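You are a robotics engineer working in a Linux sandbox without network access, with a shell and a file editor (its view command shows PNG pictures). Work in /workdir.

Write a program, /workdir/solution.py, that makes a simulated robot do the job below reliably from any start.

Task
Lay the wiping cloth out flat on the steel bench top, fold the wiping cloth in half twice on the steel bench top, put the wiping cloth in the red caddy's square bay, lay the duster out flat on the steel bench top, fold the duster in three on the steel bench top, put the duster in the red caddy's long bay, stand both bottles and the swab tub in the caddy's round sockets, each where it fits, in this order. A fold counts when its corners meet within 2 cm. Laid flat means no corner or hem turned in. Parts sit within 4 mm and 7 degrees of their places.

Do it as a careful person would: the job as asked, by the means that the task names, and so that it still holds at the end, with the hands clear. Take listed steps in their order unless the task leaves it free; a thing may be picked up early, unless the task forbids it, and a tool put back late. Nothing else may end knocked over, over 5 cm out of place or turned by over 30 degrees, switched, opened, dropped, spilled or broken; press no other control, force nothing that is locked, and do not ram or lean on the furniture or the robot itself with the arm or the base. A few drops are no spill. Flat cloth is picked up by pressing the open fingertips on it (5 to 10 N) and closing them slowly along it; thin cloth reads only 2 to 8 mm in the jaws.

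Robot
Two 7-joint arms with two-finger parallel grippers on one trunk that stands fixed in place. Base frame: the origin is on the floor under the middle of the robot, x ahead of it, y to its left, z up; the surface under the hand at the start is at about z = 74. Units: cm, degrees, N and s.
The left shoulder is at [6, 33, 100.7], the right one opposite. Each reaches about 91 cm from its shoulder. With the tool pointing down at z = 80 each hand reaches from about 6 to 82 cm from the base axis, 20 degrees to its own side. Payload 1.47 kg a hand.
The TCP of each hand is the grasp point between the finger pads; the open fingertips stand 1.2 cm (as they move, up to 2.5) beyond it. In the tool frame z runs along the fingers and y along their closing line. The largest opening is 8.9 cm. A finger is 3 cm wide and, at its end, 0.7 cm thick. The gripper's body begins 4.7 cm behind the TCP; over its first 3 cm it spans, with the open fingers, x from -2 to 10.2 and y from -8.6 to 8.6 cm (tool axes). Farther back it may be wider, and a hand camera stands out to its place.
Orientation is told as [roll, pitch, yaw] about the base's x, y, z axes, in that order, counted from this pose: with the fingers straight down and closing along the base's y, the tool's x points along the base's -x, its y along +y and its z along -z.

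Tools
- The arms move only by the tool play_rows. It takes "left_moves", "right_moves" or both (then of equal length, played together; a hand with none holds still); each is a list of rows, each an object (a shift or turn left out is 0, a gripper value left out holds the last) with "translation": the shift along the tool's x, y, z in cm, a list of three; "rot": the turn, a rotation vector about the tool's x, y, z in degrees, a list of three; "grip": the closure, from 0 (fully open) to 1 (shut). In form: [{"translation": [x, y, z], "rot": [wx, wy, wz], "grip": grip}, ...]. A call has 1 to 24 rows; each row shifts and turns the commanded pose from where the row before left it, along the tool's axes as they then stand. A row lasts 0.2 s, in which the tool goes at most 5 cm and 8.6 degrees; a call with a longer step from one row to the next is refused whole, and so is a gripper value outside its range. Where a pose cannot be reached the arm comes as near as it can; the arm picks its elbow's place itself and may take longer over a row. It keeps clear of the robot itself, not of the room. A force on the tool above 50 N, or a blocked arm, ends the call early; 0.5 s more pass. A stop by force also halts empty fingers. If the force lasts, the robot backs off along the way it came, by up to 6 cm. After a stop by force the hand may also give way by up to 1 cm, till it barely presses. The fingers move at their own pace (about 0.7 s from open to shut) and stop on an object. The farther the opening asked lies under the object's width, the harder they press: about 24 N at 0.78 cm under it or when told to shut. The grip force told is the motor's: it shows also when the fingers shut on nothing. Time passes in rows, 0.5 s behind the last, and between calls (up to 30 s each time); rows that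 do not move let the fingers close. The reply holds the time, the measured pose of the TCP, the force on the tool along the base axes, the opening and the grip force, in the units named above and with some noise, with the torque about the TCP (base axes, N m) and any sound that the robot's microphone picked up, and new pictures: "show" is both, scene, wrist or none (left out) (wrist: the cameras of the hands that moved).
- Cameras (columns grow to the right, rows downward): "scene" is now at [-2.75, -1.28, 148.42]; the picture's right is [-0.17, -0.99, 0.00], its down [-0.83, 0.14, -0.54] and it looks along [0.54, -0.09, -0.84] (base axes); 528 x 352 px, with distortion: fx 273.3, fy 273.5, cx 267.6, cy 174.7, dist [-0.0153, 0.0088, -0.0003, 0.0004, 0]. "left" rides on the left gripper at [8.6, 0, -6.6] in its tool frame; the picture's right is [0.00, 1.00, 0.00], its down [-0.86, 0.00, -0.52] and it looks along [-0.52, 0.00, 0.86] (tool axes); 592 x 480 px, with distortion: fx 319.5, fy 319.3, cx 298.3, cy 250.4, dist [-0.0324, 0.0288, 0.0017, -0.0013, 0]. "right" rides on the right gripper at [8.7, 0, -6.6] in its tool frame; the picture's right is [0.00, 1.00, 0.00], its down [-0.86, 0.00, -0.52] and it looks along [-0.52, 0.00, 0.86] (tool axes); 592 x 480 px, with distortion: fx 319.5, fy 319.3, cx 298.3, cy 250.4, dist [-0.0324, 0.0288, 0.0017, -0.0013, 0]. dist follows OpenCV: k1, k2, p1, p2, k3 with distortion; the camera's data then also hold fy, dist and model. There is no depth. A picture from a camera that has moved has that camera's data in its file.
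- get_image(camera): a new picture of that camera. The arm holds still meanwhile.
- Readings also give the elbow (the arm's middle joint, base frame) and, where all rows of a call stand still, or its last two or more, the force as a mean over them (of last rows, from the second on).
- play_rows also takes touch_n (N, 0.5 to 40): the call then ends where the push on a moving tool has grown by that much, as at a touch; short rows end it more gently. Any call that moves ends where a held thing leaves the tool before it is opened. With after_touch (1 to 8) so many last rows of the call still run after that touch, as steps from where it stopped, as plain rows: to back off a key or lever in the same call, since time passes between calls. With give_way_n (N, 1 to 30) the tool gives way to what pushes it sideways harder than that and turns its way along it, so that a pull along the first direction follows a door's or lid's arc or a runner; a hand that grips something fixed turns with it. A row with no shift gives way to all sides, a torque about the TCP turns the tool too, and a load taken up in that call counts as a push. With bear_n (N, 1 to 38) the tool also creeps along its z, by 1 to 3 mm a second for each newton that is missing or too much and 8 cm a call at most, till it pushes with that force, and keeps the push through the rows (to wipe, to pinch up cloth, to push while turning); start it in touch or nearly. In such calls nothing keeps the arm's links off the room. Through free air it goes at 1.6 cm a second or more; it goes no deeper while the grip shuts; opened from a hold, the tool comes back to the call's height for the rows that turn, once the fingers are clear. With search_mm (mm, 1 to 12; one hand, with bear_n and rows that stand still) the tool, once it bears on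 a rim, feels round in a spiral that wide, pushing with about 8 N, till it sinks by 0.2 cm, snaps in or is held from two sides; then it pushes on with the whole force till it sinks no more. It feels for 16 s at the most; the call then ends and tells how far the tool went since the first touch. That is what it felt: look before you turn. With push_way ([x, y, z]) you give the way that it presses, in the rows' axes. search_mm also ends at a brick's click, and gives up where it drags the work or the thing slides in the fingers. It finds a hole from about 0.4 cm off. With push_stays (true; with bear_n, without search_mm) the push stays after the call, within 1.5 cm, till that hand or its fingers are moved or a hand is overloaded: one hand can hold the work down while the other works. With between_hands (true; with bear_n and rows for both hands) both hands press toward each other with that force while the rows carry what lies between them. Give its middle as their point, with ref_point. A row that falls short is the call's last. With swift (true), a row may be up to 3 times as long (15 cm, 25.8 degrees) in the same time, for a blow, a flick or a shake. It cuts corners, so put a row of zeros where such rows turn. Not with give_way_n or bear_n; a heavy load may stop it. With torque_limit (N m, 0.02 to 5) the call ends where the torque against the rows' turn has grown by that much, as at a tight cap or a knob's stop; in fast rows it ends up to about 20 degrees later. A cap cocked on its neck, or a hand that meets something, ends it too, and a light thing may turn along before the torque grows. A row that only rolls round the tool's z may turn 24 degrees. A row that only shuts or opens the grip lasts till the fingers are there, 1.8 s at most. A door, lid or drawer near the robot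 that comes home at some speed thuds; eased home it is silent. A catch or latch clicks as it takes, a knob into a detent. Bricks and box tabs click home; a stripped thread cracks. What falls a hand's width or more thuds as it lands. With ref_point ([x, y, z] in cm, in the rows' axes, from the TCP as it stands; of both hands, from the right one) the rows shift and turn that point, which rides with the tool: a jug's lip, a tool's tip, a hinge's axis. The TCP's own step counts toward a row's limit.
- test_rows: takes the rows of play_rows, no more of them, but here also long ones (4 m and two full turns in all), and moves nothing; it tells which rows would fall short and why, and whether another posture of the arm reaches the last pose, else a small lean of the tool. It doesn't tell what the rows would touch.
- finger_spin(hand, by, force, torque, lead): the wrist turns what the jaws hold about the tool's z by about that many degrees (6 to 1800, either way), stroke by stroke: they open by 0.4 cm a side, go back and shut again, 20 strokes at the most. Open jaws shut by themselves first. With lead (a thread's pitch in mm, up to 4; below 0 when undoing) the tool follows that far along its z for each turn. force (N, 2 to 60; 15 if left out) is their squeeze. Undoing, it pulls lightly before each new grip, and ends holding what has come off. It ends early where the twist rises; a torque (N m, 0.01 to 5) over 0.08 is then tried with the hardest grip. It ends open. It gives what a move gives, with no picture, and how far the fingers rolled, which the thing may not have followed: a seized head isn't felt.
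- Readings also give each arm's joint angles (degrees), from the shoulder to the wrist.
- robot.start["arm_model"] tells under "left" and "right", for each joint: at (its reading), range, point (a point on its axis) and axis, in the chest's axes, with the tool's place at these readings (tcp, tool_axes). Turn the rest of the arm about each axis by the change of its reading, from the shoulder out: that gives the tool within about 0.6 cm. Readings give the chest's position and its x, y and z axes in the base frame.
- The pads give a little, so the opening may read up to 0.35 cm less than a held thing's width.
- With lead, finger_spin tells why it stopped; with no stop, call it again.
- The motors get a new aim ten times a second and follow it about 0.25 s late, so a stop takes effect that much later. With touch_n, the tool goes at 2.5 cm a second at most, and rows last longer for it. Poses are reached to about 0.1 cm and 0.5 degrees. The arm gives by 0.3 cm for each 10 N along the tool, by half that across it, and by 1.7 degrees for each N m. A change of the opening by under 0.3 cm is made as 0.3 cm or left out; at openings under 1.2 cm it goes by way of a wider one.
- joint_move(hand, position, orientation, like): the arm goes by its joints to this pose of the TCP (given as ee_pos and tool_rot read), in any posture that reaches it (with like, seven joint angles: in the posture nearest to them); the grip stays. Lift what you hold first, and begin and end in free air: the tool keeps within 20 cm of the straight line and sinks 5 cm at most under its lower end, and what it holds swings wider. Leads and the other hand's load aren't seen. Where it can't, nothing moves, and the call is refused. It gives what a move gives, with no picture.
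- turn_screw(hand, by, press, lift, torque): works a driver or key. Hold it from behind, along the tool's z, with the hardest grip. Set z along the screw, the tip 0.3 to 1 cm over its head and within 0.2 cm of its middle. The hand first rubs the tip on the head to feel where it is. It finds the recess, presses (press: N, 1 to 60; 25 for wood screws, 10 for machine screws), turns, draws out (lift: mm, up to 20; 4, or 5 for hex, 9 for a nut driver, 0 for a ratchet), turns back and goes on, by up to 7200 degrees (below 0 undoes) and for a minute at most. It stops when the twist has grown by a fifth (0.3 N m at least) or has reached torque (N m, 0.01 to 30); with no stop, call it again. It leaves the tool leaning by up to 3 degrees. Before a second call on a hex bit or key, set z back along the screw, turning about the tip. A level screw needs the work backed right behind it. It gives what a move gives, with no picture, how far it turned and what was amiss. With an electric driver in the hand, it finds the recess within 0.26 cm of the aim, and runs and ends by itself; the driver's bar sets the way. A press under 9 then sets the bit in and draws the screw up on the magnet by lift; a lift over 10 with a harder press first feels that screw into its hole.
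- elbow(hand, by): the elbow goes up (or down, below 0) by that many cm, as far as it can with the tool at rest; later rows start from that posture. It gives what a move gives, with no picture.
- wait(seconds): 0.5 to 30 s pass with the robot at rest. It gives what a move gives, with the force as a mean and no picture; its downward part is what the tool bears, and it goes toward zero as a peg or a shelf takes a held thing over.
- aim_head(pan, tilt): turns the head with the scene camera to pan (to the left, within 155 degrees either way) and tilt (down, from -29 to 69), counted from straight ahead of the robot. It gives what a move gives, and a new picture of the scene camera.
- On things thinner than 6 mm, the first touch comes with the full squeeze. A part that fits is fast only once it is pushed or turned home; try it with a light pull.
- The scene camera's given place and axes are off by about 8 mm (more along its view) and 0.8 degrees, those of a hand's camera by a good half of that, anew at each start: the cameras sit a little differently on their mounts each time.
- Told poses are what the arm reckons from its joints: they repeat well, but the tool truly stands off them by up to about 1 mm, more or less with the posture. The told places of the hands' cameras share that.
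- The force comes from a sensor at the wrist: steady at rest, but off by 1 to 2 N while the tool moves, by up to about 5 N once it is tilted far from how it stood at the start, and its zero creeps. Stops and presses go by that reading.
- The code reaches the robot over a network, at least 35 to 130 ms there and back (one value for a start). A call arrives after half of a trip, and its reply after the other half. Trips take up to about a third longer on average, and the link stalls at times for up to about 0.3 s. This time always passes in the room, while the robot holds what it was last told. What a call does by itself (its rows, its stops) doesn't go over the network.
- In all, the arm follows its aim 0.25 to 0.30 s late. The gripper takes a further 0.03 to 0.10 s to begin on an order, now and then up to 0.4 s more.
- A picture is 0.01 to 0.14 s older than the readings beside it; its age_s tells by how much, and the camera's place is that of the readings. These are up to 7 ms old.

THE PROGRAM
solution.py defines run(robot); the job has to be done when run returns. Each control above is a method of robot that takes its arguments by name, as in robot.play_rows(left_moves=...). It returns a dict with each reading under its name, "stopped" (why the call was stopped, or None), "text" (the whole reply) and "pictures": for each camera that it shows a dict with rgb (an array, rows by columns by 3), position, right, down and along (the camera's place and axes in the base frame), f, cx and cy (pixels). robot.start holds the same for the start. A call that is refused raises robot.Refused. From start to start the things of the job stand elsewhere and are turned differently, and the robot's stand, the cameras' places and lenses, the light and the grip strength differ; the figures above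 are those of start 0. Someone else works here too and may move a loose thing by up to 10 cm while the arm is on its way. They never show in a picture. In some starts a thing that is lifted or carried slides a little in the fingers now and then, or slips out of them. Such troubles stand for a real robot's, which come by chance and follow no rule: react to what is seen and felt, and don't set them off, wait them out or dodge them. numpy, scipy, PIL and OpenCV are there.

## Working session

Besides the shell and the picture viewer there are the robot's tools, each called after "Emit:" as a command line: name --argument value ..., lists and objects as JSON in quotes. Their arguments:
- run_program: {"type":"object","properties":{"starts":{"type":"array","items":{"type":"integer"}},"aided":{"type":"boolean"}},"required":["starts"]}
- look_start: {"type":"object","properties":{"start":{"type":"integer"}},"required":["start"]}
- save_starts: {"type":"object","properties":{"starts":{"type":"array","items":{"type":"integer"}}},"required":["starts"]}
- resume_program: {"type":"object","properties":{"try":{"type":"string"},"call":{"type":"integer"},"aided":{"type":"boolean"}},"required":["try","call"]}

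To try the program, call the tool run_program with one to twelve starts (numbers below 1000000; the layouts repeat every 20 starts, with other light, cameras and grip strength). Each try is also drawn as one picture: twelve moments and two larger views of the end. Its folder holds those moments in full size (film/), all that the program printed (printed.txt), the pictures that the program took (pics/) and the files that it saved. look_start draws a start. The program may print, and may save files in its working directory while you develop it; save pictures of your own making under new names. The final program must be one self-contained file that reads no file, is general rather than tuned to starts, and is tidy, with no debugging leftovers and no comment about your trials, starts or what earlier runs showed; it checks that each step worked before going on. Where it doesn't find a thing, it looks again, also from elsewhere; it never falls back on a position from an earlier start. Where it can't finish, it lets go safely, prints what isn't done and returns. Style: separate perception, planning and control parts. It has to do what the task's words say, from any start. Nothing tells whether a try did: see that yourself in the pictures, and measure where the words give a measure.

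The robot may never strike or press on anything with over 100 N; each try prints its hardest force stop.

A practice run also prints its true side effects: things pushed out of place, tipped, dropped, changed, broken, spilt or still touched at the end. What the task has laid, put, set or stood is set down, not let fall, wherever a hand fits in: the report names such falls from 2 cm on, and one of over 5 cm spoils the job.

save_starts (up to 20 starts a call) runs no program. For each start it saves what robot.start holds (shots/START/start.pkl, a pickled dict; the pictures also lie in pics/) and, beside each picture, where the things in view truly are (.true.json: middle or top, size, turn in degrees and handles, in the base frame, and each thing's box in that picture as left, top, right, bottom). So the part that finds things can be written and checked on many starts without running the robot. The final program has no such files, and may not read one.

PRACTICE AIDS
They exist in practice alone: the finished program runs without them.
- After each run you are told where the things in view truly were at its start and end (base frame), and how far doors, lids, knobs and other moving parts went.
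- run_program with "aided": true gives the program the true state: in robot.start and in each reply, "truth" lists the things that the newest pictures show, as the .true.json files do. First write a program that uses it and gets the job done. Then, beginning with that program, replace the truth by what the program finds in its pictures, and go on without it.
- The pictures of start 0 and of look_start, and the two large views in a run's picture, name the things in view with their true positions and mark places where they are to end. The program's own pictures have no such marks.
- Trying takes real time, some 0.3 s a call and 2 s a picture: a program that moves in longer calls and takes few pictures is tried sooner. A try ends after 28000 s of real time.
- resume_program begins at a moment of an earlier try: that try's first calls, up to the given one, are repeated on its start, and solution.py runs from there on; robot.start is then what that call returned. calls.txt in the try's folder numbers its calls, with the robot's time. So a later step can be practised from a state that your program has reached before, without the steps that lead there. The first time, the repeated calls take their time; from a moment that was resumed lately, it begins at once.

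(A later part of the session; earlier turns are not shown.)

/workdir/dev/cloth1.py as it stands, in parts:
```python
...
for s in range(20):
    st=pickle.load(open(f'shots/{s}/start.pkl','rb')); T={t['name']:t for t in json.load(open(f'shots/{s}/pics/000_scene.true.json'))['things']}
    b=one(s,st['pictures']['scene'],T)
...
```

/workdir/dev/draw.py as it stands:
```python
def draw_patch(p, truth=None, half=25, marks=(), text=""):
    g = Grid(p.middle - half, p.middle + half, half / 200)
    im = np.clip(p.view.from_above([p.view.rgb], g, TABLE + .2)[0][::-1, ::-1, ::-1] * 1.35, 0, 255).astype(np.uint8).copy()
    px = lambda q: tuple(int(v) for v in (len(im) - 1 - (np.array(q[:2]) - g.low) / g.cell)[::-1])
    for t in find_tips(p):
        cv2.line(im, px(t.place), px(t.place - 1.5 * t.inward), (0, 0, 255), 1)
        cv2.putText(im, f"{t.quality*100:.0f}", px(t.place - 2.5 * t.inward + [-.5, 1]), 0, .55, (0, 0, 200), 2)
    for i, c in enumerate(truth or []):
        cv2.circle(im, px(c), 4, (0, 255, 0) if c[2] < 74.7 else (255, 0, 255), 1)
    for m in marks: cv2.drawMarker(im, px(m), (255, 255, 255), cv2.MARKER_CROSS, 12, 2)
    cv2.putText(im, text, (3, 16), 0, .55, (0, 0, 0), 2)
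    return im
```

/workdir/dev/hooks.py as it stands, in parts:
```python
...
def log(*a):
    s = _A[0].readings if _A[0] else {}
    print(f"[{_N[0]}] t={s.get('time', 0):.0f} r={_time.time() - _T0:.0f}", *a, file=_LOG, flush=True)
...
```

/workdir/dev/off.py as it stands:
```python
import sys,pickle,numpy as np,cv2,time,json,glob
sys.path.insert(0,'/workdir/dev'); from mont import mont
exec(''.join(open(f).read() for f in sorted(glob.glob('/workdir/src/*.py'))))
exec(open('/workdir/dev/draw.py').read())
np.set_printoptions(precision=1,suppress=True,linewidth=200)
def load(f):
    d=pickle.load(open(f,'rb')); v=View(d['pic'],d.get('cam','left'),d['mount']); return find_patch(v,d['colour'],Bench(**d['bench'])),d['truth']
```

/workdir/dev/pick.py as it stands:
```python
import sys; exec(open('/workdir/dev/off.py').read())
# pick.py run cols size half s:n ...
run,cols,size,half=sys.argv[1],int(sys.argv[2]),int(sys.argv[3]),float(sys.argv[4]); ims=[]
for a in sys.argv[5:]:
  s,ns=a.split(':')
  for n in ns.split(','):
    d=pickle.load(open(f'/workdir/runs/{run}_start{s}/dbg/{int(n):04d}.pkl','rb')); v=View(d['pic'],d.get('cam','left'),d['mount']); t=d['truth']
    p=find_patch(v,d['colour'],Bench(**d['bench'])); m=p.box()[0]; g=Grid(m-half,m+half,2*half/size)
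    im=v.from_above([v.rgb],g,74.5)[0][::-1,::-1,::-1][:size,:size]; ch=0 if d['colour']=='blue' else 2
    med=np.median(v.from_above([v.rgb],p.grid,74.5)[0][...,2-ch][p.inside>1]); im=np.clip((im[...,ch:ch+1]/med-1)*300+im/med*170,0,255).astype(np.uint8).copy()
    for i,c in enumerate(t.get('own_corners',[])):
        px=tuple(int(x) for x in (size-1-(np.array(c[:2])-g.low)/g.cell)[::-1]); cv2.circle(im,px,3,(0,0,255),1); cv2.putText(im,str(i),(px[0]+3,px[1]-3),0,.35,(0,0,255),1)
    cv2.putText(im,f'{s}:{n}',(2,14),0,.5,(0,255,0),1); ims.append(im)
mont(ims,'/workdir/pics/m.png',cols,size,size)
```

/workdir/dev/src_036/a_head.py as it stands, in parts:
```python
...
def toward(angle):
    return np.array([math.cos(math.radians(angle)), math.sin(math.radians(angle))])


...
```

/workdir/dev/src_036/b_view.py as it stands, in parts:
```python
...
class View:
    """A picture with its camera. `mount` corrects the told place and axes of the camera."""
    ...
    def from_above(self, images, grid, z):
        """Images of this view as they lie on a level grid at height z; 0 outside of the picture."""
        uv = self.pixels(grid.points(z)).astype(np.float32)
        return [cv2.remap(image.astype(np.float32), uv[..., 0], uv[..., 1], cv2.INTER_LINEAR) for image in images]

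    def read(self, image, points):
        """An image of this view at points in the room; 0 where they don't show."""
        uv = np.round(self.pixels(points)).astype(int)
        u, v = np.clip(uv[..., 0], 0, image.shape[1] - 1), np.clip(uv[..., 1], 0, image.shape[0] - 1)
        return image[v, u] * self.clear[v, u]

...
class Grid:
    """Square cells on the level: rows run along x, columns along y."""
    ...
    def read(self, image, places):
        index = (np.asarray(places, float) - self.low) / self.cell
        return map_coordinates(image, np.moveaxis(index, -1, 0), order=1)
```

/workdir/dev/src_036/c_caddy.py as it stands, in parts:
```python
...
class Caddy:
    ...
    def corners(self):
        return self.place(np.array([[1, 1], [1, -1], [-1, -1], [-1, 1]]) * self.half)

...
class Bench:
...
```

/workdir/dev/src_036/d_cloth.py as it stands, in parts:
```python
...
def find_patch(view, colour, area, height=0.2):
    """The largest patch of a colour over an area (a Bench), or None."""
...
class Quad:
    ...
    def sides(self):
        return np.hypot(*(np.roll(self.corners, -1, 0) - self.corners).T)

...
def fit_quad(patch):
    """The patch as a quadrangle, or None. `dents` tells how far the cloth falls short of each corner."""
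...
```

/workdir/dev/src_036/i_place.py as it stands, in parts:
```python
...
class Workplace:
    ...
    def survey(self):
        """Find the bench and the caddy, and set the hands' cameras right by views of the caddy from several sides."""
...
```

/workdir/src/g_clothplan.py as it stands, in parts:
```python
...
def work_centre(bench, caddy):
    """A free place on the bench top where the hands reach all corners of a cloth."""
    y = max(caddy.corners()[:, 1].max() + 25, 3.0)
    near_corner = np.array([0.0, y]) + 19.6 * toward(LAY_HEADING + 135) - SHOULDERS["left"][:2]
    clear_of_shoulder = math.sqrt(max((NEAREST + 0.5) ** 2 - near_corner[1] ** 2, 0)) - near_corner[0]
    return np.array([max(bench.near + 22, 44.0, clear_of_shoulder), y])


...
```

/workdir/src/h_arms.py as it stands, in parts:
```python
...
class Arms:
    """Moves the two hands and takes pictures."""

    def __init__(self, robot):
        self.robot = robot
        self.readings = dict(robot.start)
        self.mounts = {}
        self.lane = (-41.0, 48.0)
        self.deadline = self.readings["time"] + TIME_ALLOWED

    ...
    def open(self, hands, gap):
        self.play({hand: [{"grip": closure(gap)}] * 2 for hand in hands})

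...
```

```bash
cd /workdir && python3 - <<'E'
import json,glob
for s in range(20):
    f=glob.glob(f'shots/{s}/pics/*scene*.true.json') or glob.glob(f'shots/{s}/*scene*.true.json')
    T=json.load(open(f[0])); T=T if isinstance(T,list) else T.get('things',T)
    o=[]
    for t in T:
        if t['name'] in('duster','wiping cloth'): o.append((t['name'][0],t.get('lies_open'),t.get('top_z')))
    print(s,o)
print([t for t in T if t['name']=='duster'])
E
python3 dev/brief.py 037 | cut -c1-700
```

```text
0 [('w', 0.34, 79.9), ('d', 0.24, 81.1)]
1 [('w', 0.35, 79.8), ('d', 0.21, 80.3)]
2 [('w', 0.36, 79.2), ('d', 0.23, 79.1)]
3 [('w', 0.34, 78.9), ('d', 0.21, 79.8)]
4 [('w', 0.34, 78.9), ('d', 0.21, 80.5)]
5 [('w', 0.34, 80.2), ('d', 0.2, 81.2)]
6 [('w', 0.34, 79.6), ('d', 0.21, 80.1)]
7 [('w', 0.37, 78.8), ('d', 0.23, 80.5)]
8 [('w', 0.31, 79.7), ('d', 0.22, 80.2)]
9 [('w', 0.36, 79.1), ('d', 0.26, 79.5)]
10 [('w', 0.31, 79.9), ('d', 0.2, 79.4)]
11 [('w', 0.35, 78.9), ('d', 0.23, 80.3)]
12 [('w', 0.35, 78.9), ('d', 0.2, 79.9)]
13 [('w', 0.37, 79.1), ('d', 0.22, 79.0)]
14 [('w', 0.36, 79.2), ('d', 0.22, 79.1)]
15 [('w', 0.36, 78.7), ('d', 0.22, 79.0)]
16 [('w', 0.37, 79.5), ('d', 0.21, 79.6)]
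17 [('w', 0.36, 79.3), ('d', 0.24, 79.8)]
18 [('w', 0.35, 79.3), ('d', 0.31, 79.3)]
19 [('w', 0.35, 79.7), ('d', 0.25, 79.4)]
[{'name': 'duster', 'centre': [61.3, 25.9, 75.8], 'corners': [[64.1, 34.9, 74.5], [55.9, 30.9, 74.6], [55.1, 18.4, 75.2], [63.6, 14.2, 74.6]], 'top_z': 79.4, 'own_corners': [[64.1, 34.9, 74.5], [62.0, 26.0, 74.1], [63.6, 14.2, 74.6], [62.3, 28.9, 79.3]], 'lies_open': 0.25, 'box': [179, 149, 228, 173]}]
== 64 b26:.34 push b36:.73 push b46:.75 y49:.18 push y59:.34 SPR <.25,.25> y79:.49 SPR <.25,.25> y99:.83(s22 d1.4) {TURN late} SPR <.0,.03> y116:.83(s23 d1.3) SPR <.28,.25> {HANG [[-2.4 14.9 -18.5] [-0.6 11.8 -2.2] [-0.7 -12.4 -1.8] [-2.2 -10.4 -19.9]]} y138:.84(s22 d2.5) {TURN tested} SPR <.17,.2> y160:.87(s24 d1.5) SPR <.2,.25> y181:.86(s23 d2.2) {TURN late} SPR <.25,.25> y202:.84(s22 d1.9) y204:.84(s22 d1.9) iron y217:.84(s22 d2.0) iron y225:.84(s22 d1.8) iron {! stopped in row 3 (right hand): the held thing left the tool; the commanded pose is now the measured one} y238:.83(s22 d1.8) FLIP <.28,.28> y260:.68 SPR <.17,.25> y280:.43 shake_loose <.28> put_down y297:.32 SPR <.36,.17> y320:.39
   FLAT yellow 0.95, [0.5, 0.7, 0.2, 0.8], [0.5, 0.6, 0.9, 1. ] t=805 <.25,.25> y391:.35 
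   JUDGE 2.22 len 26.0 24.0 across [8.8 10.1] along [-0.2 -2.1] {RAISE Setback the corners of the duster don't meet} y393:.35 SPR <.2,.2> y413:.42 SPR <.2,.36> {WATCHDOG} END t=935 r=1512
== 65 transfer deg felt1.23 b40:.34 push b50:.76(s21 d3.4) push b60:.85(s24 d2.2) y63:.24 push y73:.37 SPR <.19,.27> y93:.55 SPR <.19,.24> y115:.95(s26 d1.6) {TURN tested} SPR <.24,.19> {HANG [[2.2 14.8 -23.4] [-0.2 -9.6 -24.4] [-0.2 -12. 0.2] [-0. 12.4 -0.3]]} y138:.96(s26 d1.8) SPR <.24,.19> {HANG [[6. 15.9 -21. ] [-0.5 -7.3 -23.9] [-0.3 -11. 0.1] [-0.1 11.2 0.1]]} y156:.96(s26 d1.8) {TURN late} SPR <.11,.19> y178:.97(s27 d1.9) SPR <.24,.19> y195:.97(s26 d2.6) {TURN tested} SPR <.19,.19> y216:.97(s26 d2.6) y218:.97(s26 d2.6) iron y231:.96(s26 d2.6) iron y239:.95(s26 d2.5) FLIP <.27,.19> y260:.97(s26 d2.8) iron y268:.97(s26 d1.9) iron y281:.97(s26 d1.2) iron y289:.97(s26 d1.1) iron y302:.97
== 66 transfer swa felt1.15 y39:.20 push y49:.26 b52:.33 SPR <.23,.2> b72:.95(s29 d0.7) {TURN late} SPR <.2,.08> {HANG [[0.1 13.7 0.8] [-0.1 -14.3 -0.4] [-1.7 -12.5 -28.8] [1. 14.6 -27.6]]} {! stopped in row 13 (right hand): the held thing left the tool; the commanded pose is now the measured one} put_down {RAISE Setback the wiping cloth had to be put down: stopped in row 13 (right hand): the held thing left the too} b96:.33 SPR <.16,.2> b115:.66 SPR <.23,.2> b135:.98(s29 d1.1) SPR <.23,.2> {HANG [[-3. 15.4 -25.2] [0.2 12.6 0.1] [-0.5 -13.2 1.5] [-4.4 -12.4 -25.3]]} b157:.98(s29 d1.4) {TURN tested} SPR {! stopped in row 11 (left hand): the held thing left the tool; the commanded pose is now 
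   FLAT blue 0.99, [0.9, 0.4, 0.6, 1.1], [0.1, 0.1, 0.8, 1.3] t=473 <.23,.23> b238:.52 
   JUDGE 0.61 pairs [29.2 28.1 2.6 0.4 29.5 27.8] <.4> b261:.25 
   JUDGE 0.37 pairs [1.2 2.6 2.3 0.5 1.4 2.3] lay_in_bay <.52,.44> b282:.25 
   JUDGE 0.49 pairs [1.3 2. 2.4 0.7 1. 1.4] {IN BAY [-1.1 -1.4]} END t=621 r=1047
== 67 transfer pri felt1.09 b39:.37 push b49:.67 push b59:.70 push b69:.73 y72:.23 push y82:.27 push y92:.38 SPR <.2,.23> y112:.71 SPR <.23,.0> y125:.68 SPR <.29,.23> y146:.95(s26 d2.0) {TURN tested} SPR <.2,.23> {HANG [[-1. 12.7 -0.4] [-0.7 10.4 -23.2] [1.7 -13.3 -23.8] [0. -12.9 -0.1]]} y169:.95(s26 d1.2) SPR <.2,.23> {HANG [[-0.3 11.1 0.6] [2.2 12.2 -20.9] [3.2 -12.2 -22.3] [-0.2 -11.1 0.2]]} y188:.96(s26 d1.0) {TURN late} SPR <.23,.2> y210:.95(s26 d2.0) y212:.95(s26 d2.0) iron y225:.95(s26 d1.9) iron y238:.95(s26 d1.8) FLIP <.2,.23> y259:.97(s26 d1.9) iron y272:.98(s26 d1.0) iron y280:.98(s26 d0.5) y283:.96(s26 d0.6) 
   FLAT yellow 0.99, [0.3, 0.6, 0.5, 0.5], [0.4, 1.7, 1. , 1.2] t=553 <.23,1.04> y299:.89(s24 d0.5) <.23,.99> y315:.36 
   JUDGE 1.23 len 24.9 26.0 across [8.5 9.8] along [-1.9 -0.8] lay_in_bay <.2> y335:.39 
   JUDGE 10.00 len 24.8 18.2 across [5.4 2.2] along [-3.6 -10.6] {RAISE Setback the corners of the duster don't meet} y337:.39 fetch felt0.29 <.29> put_down y355:.35 SPR <.17,.23> y373:.71 SPR <.23,.2> y395:.93(s26 d1.5) iron y406:.93(s26 d1.1) iron y419:.94(s26 d1.2) iron y427:.95(s26 d1.4) iron y435:.95(s26 d1.5) FLIP <.2,.23> y457:.77(s19 d1.6) iron {! stopped in row 3 (left hand): the held thing left the tool; the commanded pose is now the measured one} y470:.91(s23 d1.6) iron y483:.92(s26 d2.2) iron y496:.91(s25 d1.8) FLIP <.29,.17> {WATCHDOG} END t=1015 r=1502
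== 68 {searched pri Sighting(foot=array([81.5, -29.9]), way=None) {'name': 'primer bottle', 'centre': [81.6, -29.8, 7} b37:.31 push b47:.65 push b57:.71 y60:.21 push y70:.35 SPR <.2,.25> y88:.58 SPR <.31,3.05> y108:.47 SPR <.28,.25> y129:.89(s22 d2.6) {TURN late} SPR <.2,.2> {HANG [[-1.3 11.9 -24.7] [0. 11.4 -2.2] [0. -12.7 0.7] [-1.8 -11.5 -23.3]]} y152:.94(s26 d2.1) SPR <.28,.2> {HANG [[-4.1 16.4 -19. ] [0.4 10.5 0.4] [-0.6 -11.4 0.9] [-0.8 -7.7 -22.1]]} y175:.93(s26 d2.9) {TURN tested} SPR <.2,.2> y197:.93(s25 d2.3) SPR <.2,.25> y217:.94(s26 d2.2) y219:.94(s26 d2.3) iron y232:.95(s26 d1.9) iron y243:.95(s26 d1.8) FLIP <.28,.2> y264:.91(s24 d2.9) iron y275:.92(s25 d2.3) iron y288:.93(s25 d
== 69 transfer deg felt1.11 transfer pri felt1.08 y52:.24 push y62:.39 b65:.36 SPR <.25,.25> b85:.96(s29 d1.6) {TURN tested} SPR <.0,.21> b102:.96(s29 d1.6) SPR <.21,.25> {HANG [[0.8 13.2 1.1] [-0.7 -12.5 0.7] [0.1 -16.2 -25.2] [1.6 10.8 -27.4]]} b122:.98(s29 d1.2) {TURN late} SPR <.21,.21> b144:.99(s30 d1.0) SPR <.21,.25> b161:.97(s29 d1.0) {TURN tested} SPR <.21,.21> b182:.98(s29 d1.0) b184:.98(s29 d1.1) iron b196:.98(s29 d0.4) b199:.99(s29 d0.4) 
   FLAT blue 1.0, [0.6, 0.5, 0.2, 0.5], [1.1, 0.8, 0.1, 0.1] t=384 <.25,.25> b217:.52 
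   JUDGE 0.60 pairs [1.8 0.8 29. 29.8 29.7 29.1] <.36> b241:.26 
   JUDGE 1.03 pairs [1.8 0.5 1.9 0.9 2.2 0.8] lay_in_bay <.32,.44> b262:.25 
   JUDGE 0.47 pairs [1.4 0.6 1.4 0.7 1.8 0.7] {IN BAY [-1.2 -1.6]} END t=516 r=897
== 70 transfer deg felt1.13 b39:.32 push b49:.70 push {RAISE Trouble the wiping cloth is out of reach} END t=80 r=83
== 71 transfer deg felt1.27 b39:.35 push b49:.65 push {RAISE Trouble the wiping cloth is out of reach} END t=84 r=85
== 72 transfer deg felt1.18 y39:.20 push y49:.20 b52:.35 SPR <.25,.25> b73:.98(s29 d1.0) {TURN late} SPR <.17,.0> b90:.97(s29 d0.9) SPR <.25,.17> {HANG [[-1.7 17.3 -25.7] [-0.7 -11.5 -28.2] [0.5 -12.4 -0.1] [-0.1 13. -0. ]]} b111:.98(s29 d1.2) {TURN tested} SPR <.2,.17> b133:.98(s29 d1.2) SPR <.2,.2> b151:.99(s30 d1.2) {TURN late} SPR <.2,.2> b172:.97(s29 d1.1) b174:.97(s29 d1.0) iron b184:.97(s29 d0.7) iron b196:.98(s29 d0.5) FLIP <.17,.2> b215:.99(s29 d1.6) iron b227:.99(s29 d0.4) b230:.99(s29 d0.6) 
   FLAT blue 1.0, [0.2, 0.9, 0.5, 0.3], [0.1, 0.9, 0.5, 0.9] t=483 <.25,.25> b248:.52 
   JUDGE 0.67 pairs [2.6 1.6 29.5 28.3 30. 27.8] <.36> b272:.26 
   JUDGE 0.75 pairs [2. 1.3 2.1 1.3 1.1 2.1] lay_in_bay <.64,1.01> b292:.26 
   JUDGE 1.18 pairs [1.4 1.7 1.8 1.3 0.8 2.3] {IN BAY [-1.2 -1.5]} END t=614 r=1007
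== 73 b26:.38 push b36:.90(s26 d2.2) push b47:.90(s27 d2.1) y55:.19 push y65:.19 push y75:.20 SPR <.24,.32> y95:.68 SPR <.6,.0> y112:.71 SPR <.32,.2> y135:.65 SPR <.28,.28> y151:.48 SPR <.24,.28> y172:.77(s19 d1.6) SPR <.24,.2> y191:.92(s26 d2.8) {TURN tested} SPR <.2,.2> {HANG [[-0.1 -12.4 -25.7] [0.1 10.2 -22.8] [0. 12.8 0.8] [0.3 -11.6 -0.9]]} y212:.94(s26 d2.0) y214:.94(s26 d2.0) iron y227:.94(s25 d1.6) iron y235:.94(s26 d1.7) FLIP <.28,.16> y255:.96(s26 d2.0) iron y263:.96(s26 d1.8) iron y276:.94(s26 d1.4) iron y289:.95(s26 d1.2) FLIP <.2,.2> y311:.74 SPR <.28,.2> y332:.85(s23 d2.1) iron y345:.85(s23 d1.8) iron y358:.84(s23 d1.8) iron y371:.84(s23 d1.7) FLIP <.16,.24> y393:.79(s22 d1.1)
== 74 b26:.36 push b36:.67 push b47:.81 y50:.24 push y60:.35 SPR <.23,.16> y81:.55 SPR <.23,.23> y100:.86(s23 d1.4) {TURN late} SPR <.08,.27> {HANG [[-1.8 10.8 -23.6] [1.3 12.2 -3.8] [-0.2 -12.8 -2.1] [-0.5 -13.4 -20.1]]} y123:.84(s22 d1.4) SPR <.35,.23> {HANG [[-4.5 14.8 -19.2] [-1.3 12.8 0.5] [-0.6 -12.1 -2.4] [-0.9 -10.1 -20.5]]} y145:.84(s22 d1.4) {TURN tested} SPR <.2,.16> y167:.94(s25 d1.8) SPR <.2,.27> y185:.88(s24 d1.2) {TURN late} SPR <.23,.23> y206:.87(s23 d1.1) y208:.86(s23 d1.1) iron y221:.86(s23 d0.5) iron y234:.86(s23 d0.5) FLIP <.2,.27> y257:.95(s26 d1.1) iron y270:.96(s26 d1.1) iron y278:.96(s26 d0.5) y281:.96(s26 d0.3) 
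   FLAT yellow 0.98, [0.3, 0.7, 0.2, 0.5], [1. , 1.2, 1.1, 0.6] t=571 <.23,.23> y298:.33 
   JUDGE 1.07 len 24.7 25.8 across [9.3 8.9] along [0.8 2. ] lay_in_bay <.31> y318:.34 
   JUDGE 0.97 len 24.9 26.6 across [6.8 8.4] along [0.2 1.9] {IN BAY [-1.6 -0.8]} END t=653 r=951
== 75 transfer deg felt1.27 y38:.20 push y48:.21 b51:.35 SPR <.24,.16> b71:.97(s29 d1.5) {TURN tested} SPR <.2,.0> b88:.97(s29 d1.2) SPR <.2,.2> {! right hand out of reach, approached as far as the arm can: row 15 (row 15: the arm is stretched; short by 2.} put_down {RAISE Setback the wiping cloth had to be put down: a hand fell short} b103:.40 SPR <.2,.2> {HANG [[-3.1 14.2 0.9] [-2.5 -13.7 -2.5] [-3.8 -14.9 -21.8] [-2.4 13.2 -23.6]]} b124:.79(s24 d0.6) SPR <.16,.2> {! right hand out of reach, approached as far as the arm can: row 14 (row 14: the arm is stretched; short by 0.} put_down {RAISE Setback the wiping cloth had to be put down: a hand fell short} b139:.42 SPR <.2,.2> {! right hand o
```

```bash
cd /workdir && python3 dev/pick.py 037 5 320 20 64:49,59,79,99,138 65:63,73,93,115,138 67:72,92,125,146,169 74:50,60,81,100,123 68:60,70,88,108,129
```

```text
(no output)
```

View /workdir/pics/m.png

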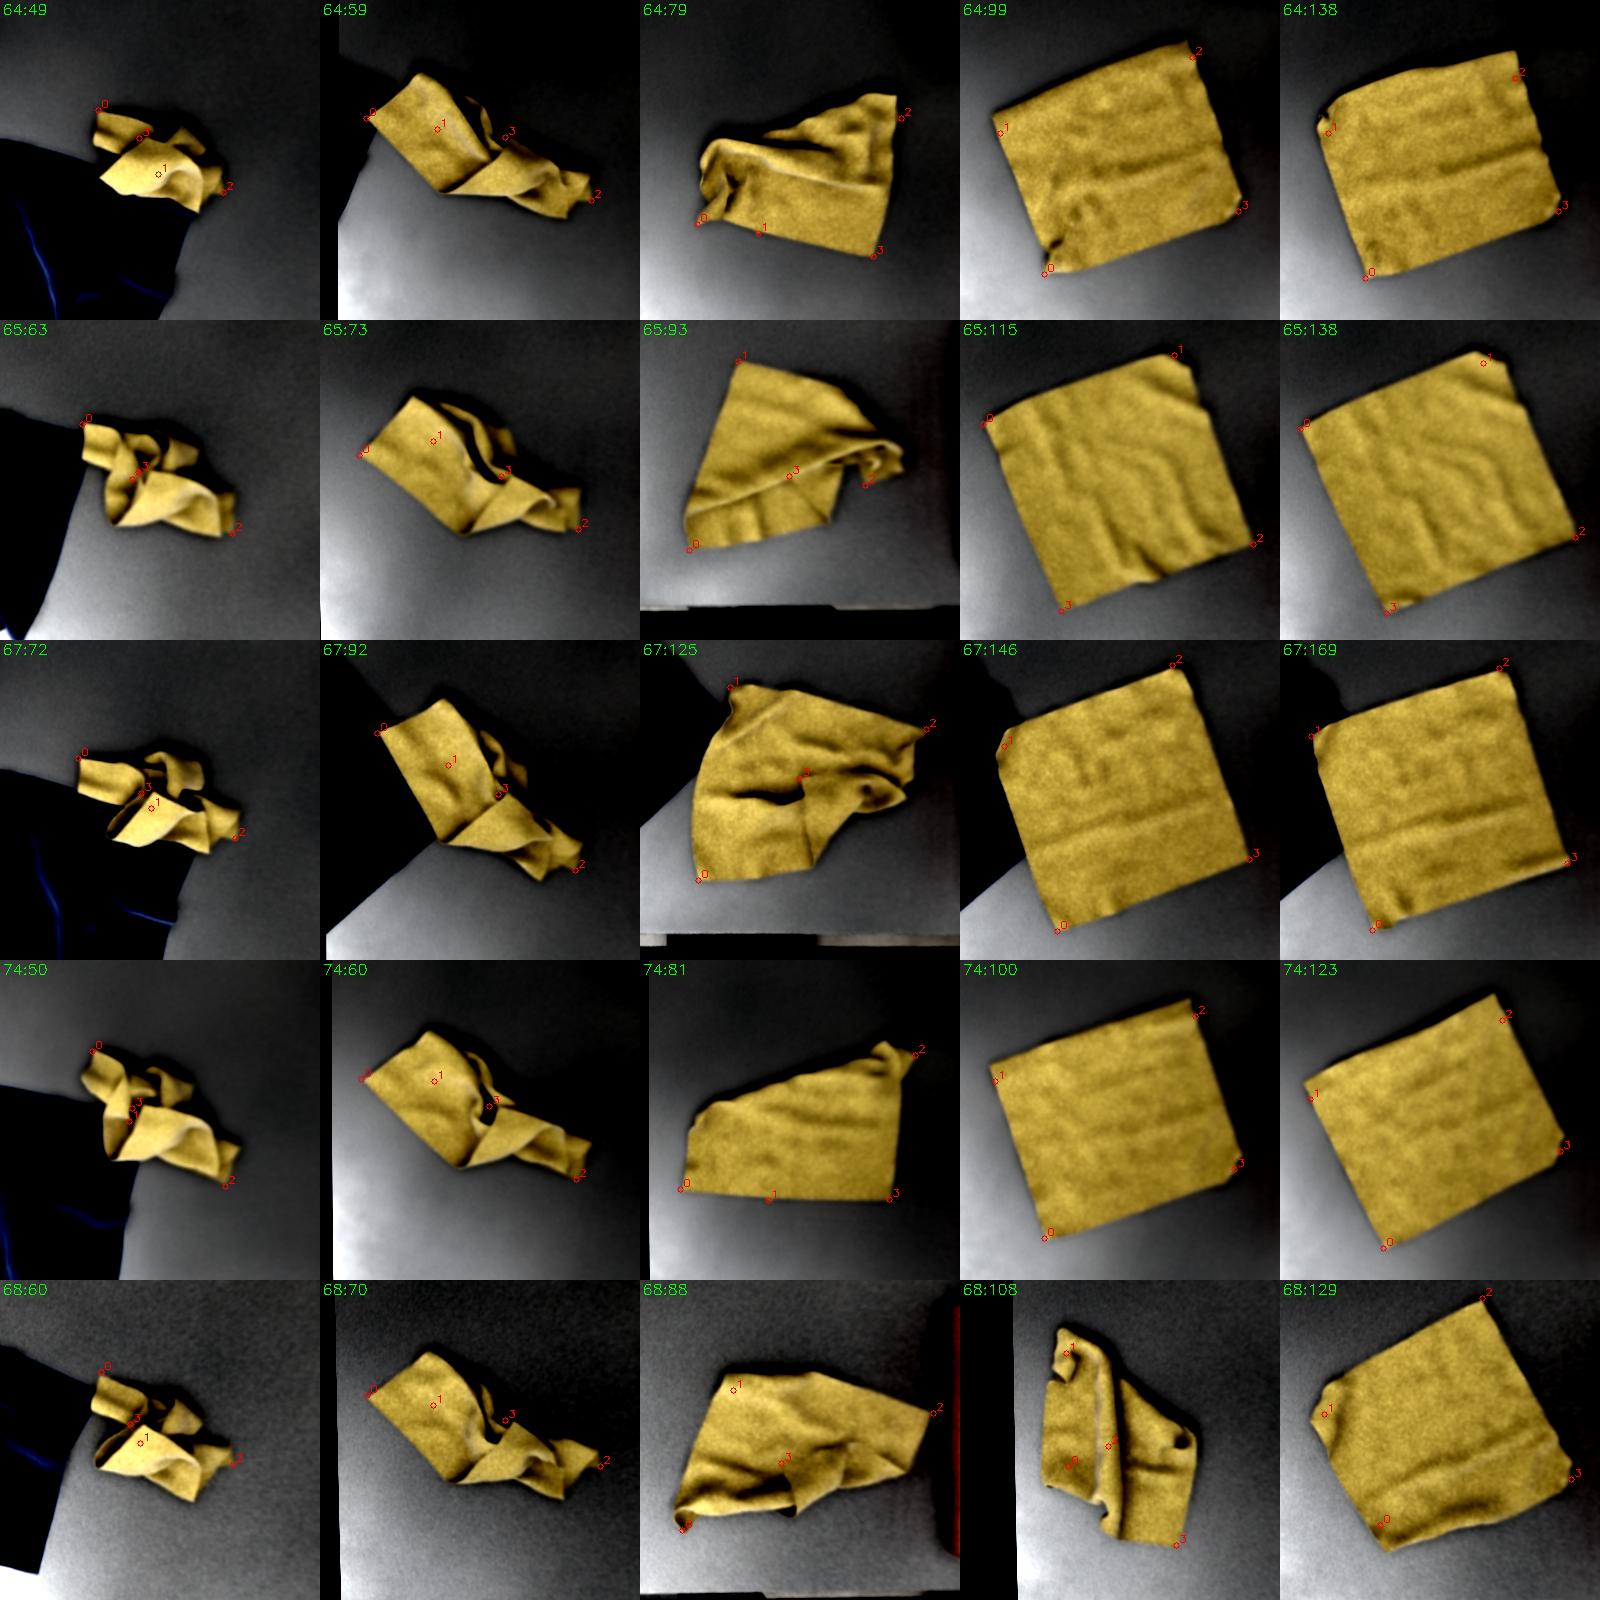

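```bash
cd /workdir && cat dev/off.py && cat > dev/spreads.py <<'E'
import sys,re,glob; exec(open('/workdir/dev/off.py').read())
# for each spread: state of own corners before / after (off, z), marking the far (held) ones
colour=sys.argv[2]
def cstate(f):
    d=pickle.load(open(f,'rb')); v=View(d['pic'],d.get('cam','left'),d['mount']); t=d['truth']
    if not t: return None
    p=find_patch(v,d['colour'],Bench(**d['bench'])); q=fit_quad(p); C=np.array(t['own_corners'])
    if q is None or t['lies_open']<.8: return None
    off=np.array([np.hypot(*(q.corners-c[:2]).T).min() for c in C])
    return off,C[:,2]-74,C,q
for run in sys.argv[1].split(','):
  for d in sorted(glob.glob(f'/workdir/runs/{run}_start*')):
    prev=None; op=None; out=[]
    for l in open(d+'/log.txt'):
        m=re.match(r'\[(\d+)\] t=(\d+) r=(\d+) (.*)',l)
        if not m: continue
        n,t,r,x=m.groups()
        if x.startswith('> spread'): op='HEM' if 'by_hem' in x else 'FLIP' if 'flip' in x else 'SPR'
        if x.startswith('SEE '+colour):
            if op:
                s=cstate(f'{d}/dbg/{int(n):04d}.pkl'); b=prev and cstate(prev)
                if s:
                    far=np.argsort(-(s[2][:,:2]@toward(20)))
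                    out.append(f"{d[-2:]}:{n} {op:4s} s{s[3].sides.min():.0f} "+' | '.join(' '.join(f"c{k}:"+(f"{b[0][k]:.1f}/{b[1][k]:.1f}" if b else "  -    ")+f">{s[0][k]:.1f}/{s[1][k]:.1f}" for k in ks) for ks in (far[:2],far[2:])))
            op=None; prev=f'{d}/dbg/{int(n):04d}.pkl'
    print('\n'.join(out)) if out else 0
E
python3 dev/spreads.py 036,037 yellow | grep -v HEM
```

```text
import sys,pickle,numpy as np,cv2,time,json,glob
sys.path.insert(0,'/workdir/dev'); from mont import mont
exec(''.join(open(f).read() for f in sorted(glob.glob('/workdir/src/*.py'))))
exec(open('/workdir/dev/draw.py').read())
np.set_printoptions(precision=1,suppress=True,linewidth=200)
def load(f):
    d=pickle.load(open(f,'rb')); v=View(d['pic'],d.get('cam','left'),d['mount']); return find_patch(v,d['colour'],Bench(**d['bench'])),d['truth']
52:218 SPR  s24 c1:  -    >2.7/0.1 c2:  -    >2.9/0.1 | c3:  -    >1.3/0.1 c0:  -    >0.7/0.1
53:241 SPR  s26 c2:  -    >1.7/1.3 c1:  -    >3.1/0.1 | c0:  -    >0.2/0.1 c3:  -    >0.2/0.1
53:288 FLIP s26 c0:0.8/0.2>1.1/1.2 c3:0.2/0.1>1.6/1.3 | c1:3.2/0.1>2.5/1.6 c2:0.6/0.8>0.2/0.1
54:230 SPR  s26 c1:  -    >2.0/0.1 c2:  -    >1.4/1.2 | c0:  -    >0.3/0.1 c3:  -    >0.2/0.1
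55:203 SPR  s20 c1:  -    >4.2/0.1 c2:  -    >3.7/0.1 | c3:  -    >0.4/0.1 c0:  -    >0.4/0.1
55:249 FLIP s26 c3:0.4/0.1>1.7/0.9 c0:0.6/0.1>0.5/0.4 | c2:3.5/0.1>0.4/0.2 c1:4.2/0.1>3.0/1.2
56:203 SPR  s21 c0:  -    >3.3/0.5 c1:  -    >2.6/0.1 | c3:  -    >1.2/0.1 c2:  -    >0.7/0.2
56:346 SPR  s23 c1:  -    >1.2/0.1 c0:  -    >0.3/0.8 | c3:  -    >3.2/1.2 c2:  -    >1.1/0.1
56:410 SPR  s24 c3:  -    >0.8/1.7 c2:  -    >0.6/1.3 | c0:  -    >3.4/0.1 c1:  -    >2.7/0.1
56:474 SPR  s24 c1:  -    >1.2/0.1 c0:  -    >0.3/0.6 | c2:  -    >1.3/0.1 c3:  -    >2.3/1.1
56:558 FLIP s21 c2:1.1/0.1>0.4/0.8 c3:1.1/0.2>2.0/0.6 | c0:0.2/0.3>3.1/0.1 c1:1.2/0.1>2.1/0.1
57:231 FLIP s26 c2:  -    >0.7/0.1 c3:  -    >0.5/0.4 | c1:  -    >2.2/1.9 c0:  -    >0.9/0.8
57:298 SPR  s26 c2:  -    >0.5/0.1 c1:  -    >1.0/1.3 | c3:  -    >0.3/0.1 c0:  -    >1.9/1.3
58:288 SPR  s24 c1:  -    >1.3/0.1 c0:  -    >0.3/0.1 | c2:  -    >9.5/0.1 c3:  -    >1.5/0.1
58:327 FLIP s26 c0:0.4/0.1>0.3/0.7 c3:0.2/0.1>1.9/1.8 | c1:1.2/0.1>0.7/1.2 c2:9.3/0.1>0.2/0.1
59:444 SPR  s22 c1:  -    >0.7/0.1 c2:  -    >2.7/1.6 | c3:  -    >2.3/0.1 c0:  -    >1.4/0.1
59:495 FLIP s26 c0:0.2/0.1>1.2/0.1 c3:0.4/0.1>1.4/1.4 | c1:0.4/0.1>0.6/1.1 c2:0.5/2.1>0.6/0.1
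60:281 SPR  s26 c0:  -    >0.9/0.1 c1:  -    >3.3/0.1 | c2:  -    >1.6/2.0 c3:  -    >0.4/0.1
60:322 FLIP s26 c0:0.4/0.1>0.9/0.2 c3:0.3/0.1>2.7/1.6 | c1:3.1/0.1>2.7/1.2 c2:1.3/1.3>0.5/0.1
61:217 SPR  s26 c3:  -    >1.9/0.9 c2:  -    >0.8/0.8 | c0:  -    >0.5/0.2 c1:  -    >1.6/0.8
61:296 SPR  s26 c2:  -    >0.3/0.6 c1:  -    >0.4/0.7 | c3:  -    >2.0/0.1 c0:  -    >1.0/1.1
61:351 FLIP s24 c3:1.5/0.3>2.0/0.1 c2:0.7/0.6>2.7/0.5 | c0:0.2/0.3>0.5/0.1 c1:0.3/0.7>1.5/0.6
61:418 SPR  s26 c0:  -    >1.2/1.0 c1:  -    >5.2/0.1 | c2:  -    >0.6/0.2 c3:  -    >1.9/0.1
61:465 FLIP s21 c2:0.1/0.2>4.7/2.6 c3:1.8/0.1>3.7/0.2 | c1:4.7/0.1>4.4/1.8 c0:0.8/0.6>0.4/0.1
61:530 SPR  s23 c1:  -    >2.1/0.9 c0:  -    >3.2/0.1 | c3:  -    >2.2/0.1 c2:  -    >0.9/0.9
61:577 FLIP s22 c3:1.7/0.1>3.2/0.3 c2:0.5/0.8>1.8/2.7 | c0:3.3/0.1>0.3/0.4 c1:2.5/0.9>3.2/2.4
62:275 SPR  s26 c0:  -    >0.9/0.1 c1:  -    >1.9/0.9 | c3:  -    >0.6/1.1 c2:  -    >1.2/1.0
63:275 SPR  s22 c2:  -    >1.1/0.1 c3:  -    >8.9/0.1 | c0:  -    >0.5/1.0 c1:  -    >1.3/0.1
63:293 SPR  s25 c2:1.1/0.1>1.1/0.1 c3:8.9/0.1>6.6/0.1 | c1:1.3/0.1>3.2/0.1 c0:0.5/1.0>0.8/1.0
63:338 FLIP s22 c3:6.7/0.1>0.7/2.0 c0:0.2/0.8>0.2/0.1 | c2:0.6/0.1>2.7/1.9 c1:3.4/0.1>2.8/1.0
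63:388 FLIP s23 c1:1.7/1.7>0.8/0.8 c2:0.5/0.9>2.6/0.4 | c0:0.5/0.1>0.9/0.7 c3:0.8/1.9>2.1/0.9
63:456 SPR  s26 c0:  -    >1.0/0.1 c3:  -    >2.4/0.1 | c1:  -    >2.3/1.9 c2:  -    >0.7/0.6
63:500 FLIP s22 c2:0.2/0.3>4.7/0.8 c1:1.3/1.9>3.0/2.3 | c3:1.9/0.1>1.9/1.1 c0:0.9/0.1>0.9/0.9
63:544 FLIP s25 c3:0.8/1.1>1.7/0.1 c0:0.4/0.8>1.6/0.1 | c2:1.3/0.1>1.6/1.5 c1:0.9/0.1>1.2/1.5
64:99 SPR  s23 c2:  -    >3.2/0.1 c1:  -    >2.9/0.2 | c0:  -    >1.5/0.3 c3:  -    >1.3/0.1
64:138 SPR  s22 c1:3.0/0.2>5.2/0.2 c2:3.1/0.1>4.2/0.1 | c0:1.5/0.3>0.8/0.4 c3:1.3/0.1>1.0/0.1
64:181 SPR  s23 c1:3.4/0.1>3.4/0.1 c2:2.6/0.1>2.6/0.1 | c3:1.6/0.1>2.1/0.1 c0:0.4/0.1>0.6/0.1
64:357 SPR  s25 c3:  -    >2.8/1.6 c2:  -    >0.2/1.5 | c0:  -    >0.5/0.4 c1:  -    >0.7/0.6
65:115 SPR  s26 c1:  -    >1.6/0.1 c0:  -    >1.4/0.8 | c3:  -    >0.3/0.1 c2:  -    >0.3/0.1
65:156 SPR  s26 c0:0.9/0.7>0.9/0.7 c1:3.1/0.1>3.3/0.1 | c3:0.4/0.1>3.2/0.1 c2:0.7/0.3>1.4/1.4
65:195 SPR  s26 c0:0.8/0.7>0.8/0.7 c1:3.1/0.1>3.1/0.1 | c3:3.7/0.1>3.3/0.7 c2:0.5/1.0>1.0/1.3
65:260 FLIP s26 c3:3.1/0.6>3.7/0.3 c0:0.2/0.6>0.1/0.1 | c2:0.4/1.0>1.0/0.1 c1:3.5/0.1>2.9/1.6
65:335 FLIP s26 c1:1.0/1.6>0.7/0.1 c2:0.1/0.1>4.5/0.1 | c0:0.2/0.1>0.6/0.6 c3:2.5/2.1>3.1/0.1
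65:383 FLIP s19 c3:2.3/0.1>2.4/0.1 c0:0.2/0.6>2.7/0.4 | c1:0.5/0.1>2.4/0.3 c2:1.1/0.2>0.8/1.5
65:467 SPR  s23 c2:  -    >2.0/0.1 c1:  -    >4.8/0.1 | c0:  -    >1.3/2.1 c3:  -    >1.6/0.1
67:146 SPR  s26 c2:  -    >1.3/0.1 c1:  -    >2.7/0.2 | c3:  -    >0.5/0.1 c0:  -    >0.8/0.1
67:188 SPR  s26 c2:1.1/0.1>0.9/0.3 c1:1.2/0.2>0.9/0.2 | c3:0.3/0.1>1.4/0.1 c0:0.3/0.1>0.8/0.4
67:259 FLIP s26 c0:0.3/0.1>0.3/0.5 c1:3.1/0.2>2.7/1.7 | c3:0.7/0.1>2.2/1.4 c2:0.5/0.1>1.3/1.3
67:395 SPR  s26 c0:  -    >1.0/0.6 c3:  -    >1.8/0.1 | c1:  -    >3.0/0.1 c2:  -    >1.0/2.0
68:129 SPR  s22 c2:  -    >0.4/0.8 c1:  -    >3.7/0.3 | c0:  -    >3.6/0.1 c3:  -    >2.5/0.1
68:175 SPR  s26 c2:0.1/0.8>0.8/1.0 c1:3.8/0.7>3.8/0.9 | c0:0.7/0.1>0.7/0.2 c3:3.2/0.1>3.0/0.1
68:217 SPR  s26 c2:0.7/1.0>2.1/1.3 c3:3.5/0.2>2.9/0.1 | c1:3.8/0.8>3.6/0.9 c0:3.3/0.1>0.5/0.1
68:264 FLIP s24 c1:3.0/0.7>3.1/0.4 c2:1.2/1.0>0.3/0.1 | c0:0.3/0.1>1.3/0.7 c3:2.8/0.1>6.1/0.2
68:330 FLIP s23 c2:0.3/0.1>0.7/0.7 c3:3.0/0.8>3.2/0.4 | c0:0.2/0.4>2.4/2.8 c1:2.2/2.2>3.6/1.4
68:421 SPR  s23 c1:  -    >4.3/0.5 c0:  -    >2.0/0.9 | c3:  -    >4.0/0.3 c2:  -    >0.3/0.2
68:481 FLIP s25 c3:2.1/1.8>2.0/0.1 c2:0.3/0.3>1.3/0.1 | c0:2.0/0.5>0.3/0.5 c1:2.6/1.9>2.5/0.1
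73:172 SPR  s19 c3:  -    >2.1/0.8 c2:  -    >3.7/0.7 | c1:  -    >3.4/0.2 c0:  -    >1.1/0.1
73:191 SPR  s26 c2:3.7/0.7>0.1/0.2 c3:2.1/0.8>1.4/0.8 | c1:3.4/0.2>3.5/0.7 c0:1.1/0.1>0.5/1.3
73:255 FLIP s26 c1:3.3/0.2>3.6/0.9 c2:0.1/0.6>0.2/0.1 | c0:0.5/0.7>0.7/0.1 c3:0.7/1.0>2.0/0.5
73:332 SPR  s23 c3:  -    >2.6/0.1 c0:  -    >3.1/0.1 | c1:  -    >4.0/0.3 c2:  -    >0.4/0.5
73:393 FLIP s22 c1:4.0/0.2>3.8/0.6 c2:0.2/0.5>3.9/3.2 | c3:1.4/0.1>1.5/0.1 c0:2.0/0.1>0.4/0.4
73:447 FLIP s21 c0:0.3/0.1>1.5/1.2 c3:0.1/0.1>2.3/0.8 | c2:0.2/0.1>2.3/0.1 c1:4.2/0.8>3.7/0.8
73:495 FLIP s22 c0:0.6/1.0>1.0/1.2 c3:1.0/1.0>1.3/0.8 | c1:4.3/0.3>4.8/0.3 c2:2.1/0.1>2.1/0.1
74:100 SPR  s23 c1:  -    >2.6/0.2 c2:  -    >2.6/0.1 | c0:  -    >0.8/0.3 c3:  -    >1.9/0.7
74:145 SPR  s22 c1:3.0/0.3>3.2/0.1 c2:3.1/0.4>4.6/0.2 | c3:1.8/0.7>1.9/0.8 c0:0.5/0.2>0.6/0.2
74:185 SPR  s23 c2:1.1/0.1>1.1/0.1 c1:4.3/0.1>2.7/0.2 | c3:1.1/0.7>1.6/0.8 c0:0.2/0.6>0.2/0.6
74:257 FLIP s26 c0:0.4/0.4>1.1/1.2 c3:0.5/0.6>1.3/0.7 | c1:2.4/0.4>1.5/2.0 c2:2.0/0.1>1.1/1.4
```

```bash
cd /workdir && ls runs/037_start74 runs/037_start74/film | head -40; python3 - <<'E'
import pickle,glob,numpy as np
exec(open('dev/off.py').read())
seen={}
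for f in sorted(glob.glob('runs/03[3-7]_start*/dbg/survey.sv')):
    s=int(f.split('start')[1].split('/')[0])%20; d=pickle.load(open(f,'rb')); b=Bench(**d['bench']); c=Caddy(**d['caddy']); seen[s]=(b,c)
for s in sorted(seen):
    b,c=seen[s]; print(s,f'near {b.near:.1f} far {b.far:.0f} right {b.right:.0f} left {b.left:.0f}','centre',work_centre(b,c),'caddy',c.middle,f'{c.turn:.0f}',c.half, f'ymax {c.corners()[:,1].max():.1f}')
E
sed -n 1,153p src/c_caddy.py | grep -n "def find_bench" -A32
```

```text
runs/037_start74:
calls.txt
dbg
film
film.png
log.txt
pics
printed.txt
solution.py

runs/037_start74/film:
00_0s.png
01_22s.png
02_62s.png
03_84s.png
04_131s.png
05_166s.png
06_226s.png
07_275s.png
08_383s.png
09_479s.png
10_609s.png
11_653s.png
0 near 20.7 far 91 right -75 left 53 centre [44.  3.] caddy [ 40.5 -44.6] -0 [15.9 16.3] ymax -28.3
1 near 20.1 far 90 right -53 left 75 centre [45.3 16.7] caddy [ 40.3 -24.6] -0 [15.9 16.3] ymax -8.3
2 near 19.8 far 90 right -45 left 83 centre [46.7 26.8] caddy [ 40.3 -14.4] -0 [15.8 16.2] ymax 1.8
3 near 21.4 far 91 right -66 left 62 centre [44.   6.8] caddy [ 40.3 -34.5] 0 [15.9 16.2] ymax -18.2
4 near 20.2 far 90 right -69 left 59 centre [44.  3.] caddy [ 40.4 -39.4] -0 [15.8 16.2] ymax -23.2
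5 near 20.9 far 91 right -55 left 73 centre [45.4 16.8] caddy [ 40.5 -24.5] -0 [15.8 16.2] ymax -8.2
6 near 25.0 far 95 right -70 left 58 centre [47.  3.] caddy [ 45.5 -39.5] 0 [15.8 16.2] ymax -23.3
7 near 20.9 far 91 right -66 left 62 centre [44.   6.7] caddy [ 40.4 -34.5] -0 [15.8 16.2] ymax -18.3
8 near 21.1 far 91 right -65 left 63 centre [44.   6.7] caddy [ 40.5 -34.5] 0 [15.8 16.2] ymax -18.3
9 near 19.6 far 90 right -53 left 75 centre [45.3 16.7] caddy [ 40.4 -24.6] 0 [15.8 16.2] ymax -8.3
10 near 25.9 far 96 right -60 left 68 centre [47.9 11.7] caddy [ 45.4 -29.6] -0 [15.9 16.3] ymax -13.3
11 near 35.7 far 106 right -60 left 68 centre [57.7 11.8] caddy [ 55.5 -29.5] -0 [15.8 16.2] ymax -13.2
12 near 24.7 far 95 right -68 left 60 centre [46.7  3. ] caddy [ 45.5 -39.5] -0 [15.8 16.2] ymax -23.3
13 near 20.4 far 90 right -57 left 71 centre [45.4 16.8] caddy [ 40.5 -24.4] -0 [15.8 16.2] ymax -8.2
14 near 19.6 far 90 right -63 left 65 centre [44.   6.7] caddy [ 40.6 -34.5] 0 [15.8 16.2] ymax -18.3
15 near 31.1 far 101 right -48 left 80 centre [53.1 21.7] caddy [ 50.4 -19.5] -0 [15.8 16.2] ymax -3.3
16 near 24.6 far 95 right -51 left 77 centre [46.6 16.7] caddy [ 45.4 -24.5] -0 [15.8 16.2] ymax -8.3
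17 near 24.7 far 95 right -63 left 65 centre [46.7  6.8] caddy [ 45.4 -34.5] -0 [15.8 16.2] ymax -18.2
18 near 29.2 far 99 right -72 left 56 centre [51.2  3. ] caddy [ 50.5 -44.5] 0 [15.8 16.2] ymax -28.3
19 near 25.6 far 96 right -70 left 58 centre [47.6  3. ] caddy [ 45.5 -39.4] -0 [15.9 16.3] ymax -23.2
134:def find_bench(view, caddy):
135-    """The bench from the first long straight edges before the caddy and to its left."""
136-    low, high = caddy.corners().min(0), caddy.corners().max(0)
137-    grid = Grid(low - [45, 5], high + [45, 125], 0.4)
138-    picture, inside = view.from_above([view.shade, view.clear & (view.purity < 0.3)], grid, TABLE)
139-    picture = cv2.GaussianBlur(picture, (0, 0), 1.0)
140-    inside = cv2.erode((inside > 0.99).astype(np.float32), disc(6))
141-
142-    def first_edge(axis, lines, span):
143-        step = np.linalg.norm(np.roll(picture, 2, axis) - np.roll(picture, -2, axis), axis=2) * inside
144-        places = np.stack(np.meshgrid(lines, span, indexing="ij"), -1)
145-        strength = np.percentile(grid.read(step, places if axis == 0 else places[..., ::-1]), 35, axis=1)
146-        for k in range(len(lines) - 4):
147-            if strength[k] > max(0.05, 3 * np.median(strength[:k + 20])) and strength[k] >= strength[k:k + 4].max():
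148-                return float(lines[k])
149-        raise Trouble("the bench's edges are not in view")
150-
151-    near = first_edge(0, np.arange(low[0] + 12, low[0] - 40, -0.4), np.linspace(high[1] + 2, high[1] + 50, 80))
152-    left = first_edge(1, np.arange(high[1] + 10, high[1] + 120, 0.4), np.linspace(near + 4, near + 60, 80))
153-    return Bench(near, near + BENCH_SIZE[0], left - BENCH_SIZE[1], left)
```

View /workdir/runs/037_start74/film/08_383s.png

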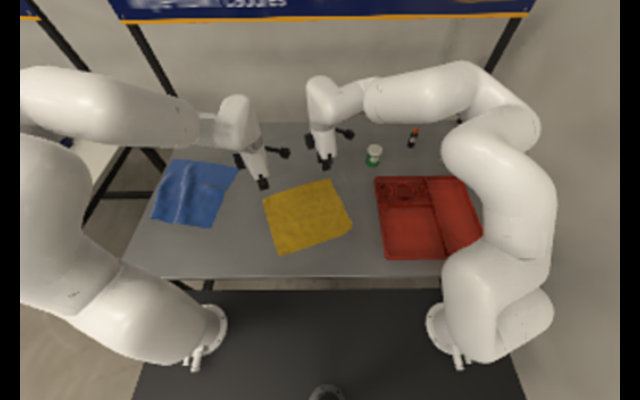

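```bash
cd /workdir && ls shots/14 shots/14/pics 2>/dev/null; python3 - <<'E'
exec(open('dev/off.py').read())
ims=[]
for s in (14,6,18,11):
    st=pickle.load(open(f'shots/{s}/start.pkl','rb')); v=View(st['pictures']['scene'],'scene',np.zeros(6))
    g=Grid(np.array([-10.,-40]),np.array([50.,60]),0.15)
    im=v.from_above([v.rgb],g,74.0)[0][::-1,::-1,::-1]; im=np.clip((im/255)**0.6*255,0,255).astype(np.uint8).copy()
    for x in range(0,50,5):
        r=int((50-x)/0.15); cv2.line(im,(0,r),(25,r),(0,255,0),1); cv2.putText(im,str(x),(28,r+4),0,.4,(0,255,0),1)
    ims.append(im)
print(im.shape)
cv2.imwrite('pics/m.png',np.vstack([np.hstack(ims[:2]),np.hstack(ims[2:])]))
import json
T=json.load(open(glob.glob('shots/14/pics/*scene*.true.json')[0])); print([ (t['name']) for t in (T if isinstance(T,list) else T['things'])]); print([t for t in T if 'bench' in t['name']])
E
```

```text
shots/14:
pics
start.pkl

shots/14/pics:
000_left.json
000_left.png
000_left.true.json
000_right.json
000_right.png
000_right.true.json
000_scene.json
000_scene.png
000_scene.true.json
(400, 667, 3)
['wiping cloth', 'steel bench top', "red caddy's square bay", 'duster', "red caddy's long bay", 'degreaser bottle', 'swab tub', 'primer bottle', 'caddy']Traceback (most recent call last):
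  File "<stdin>", line 13, in <module>
TypeError: string indices must be integers, not 'str'
```

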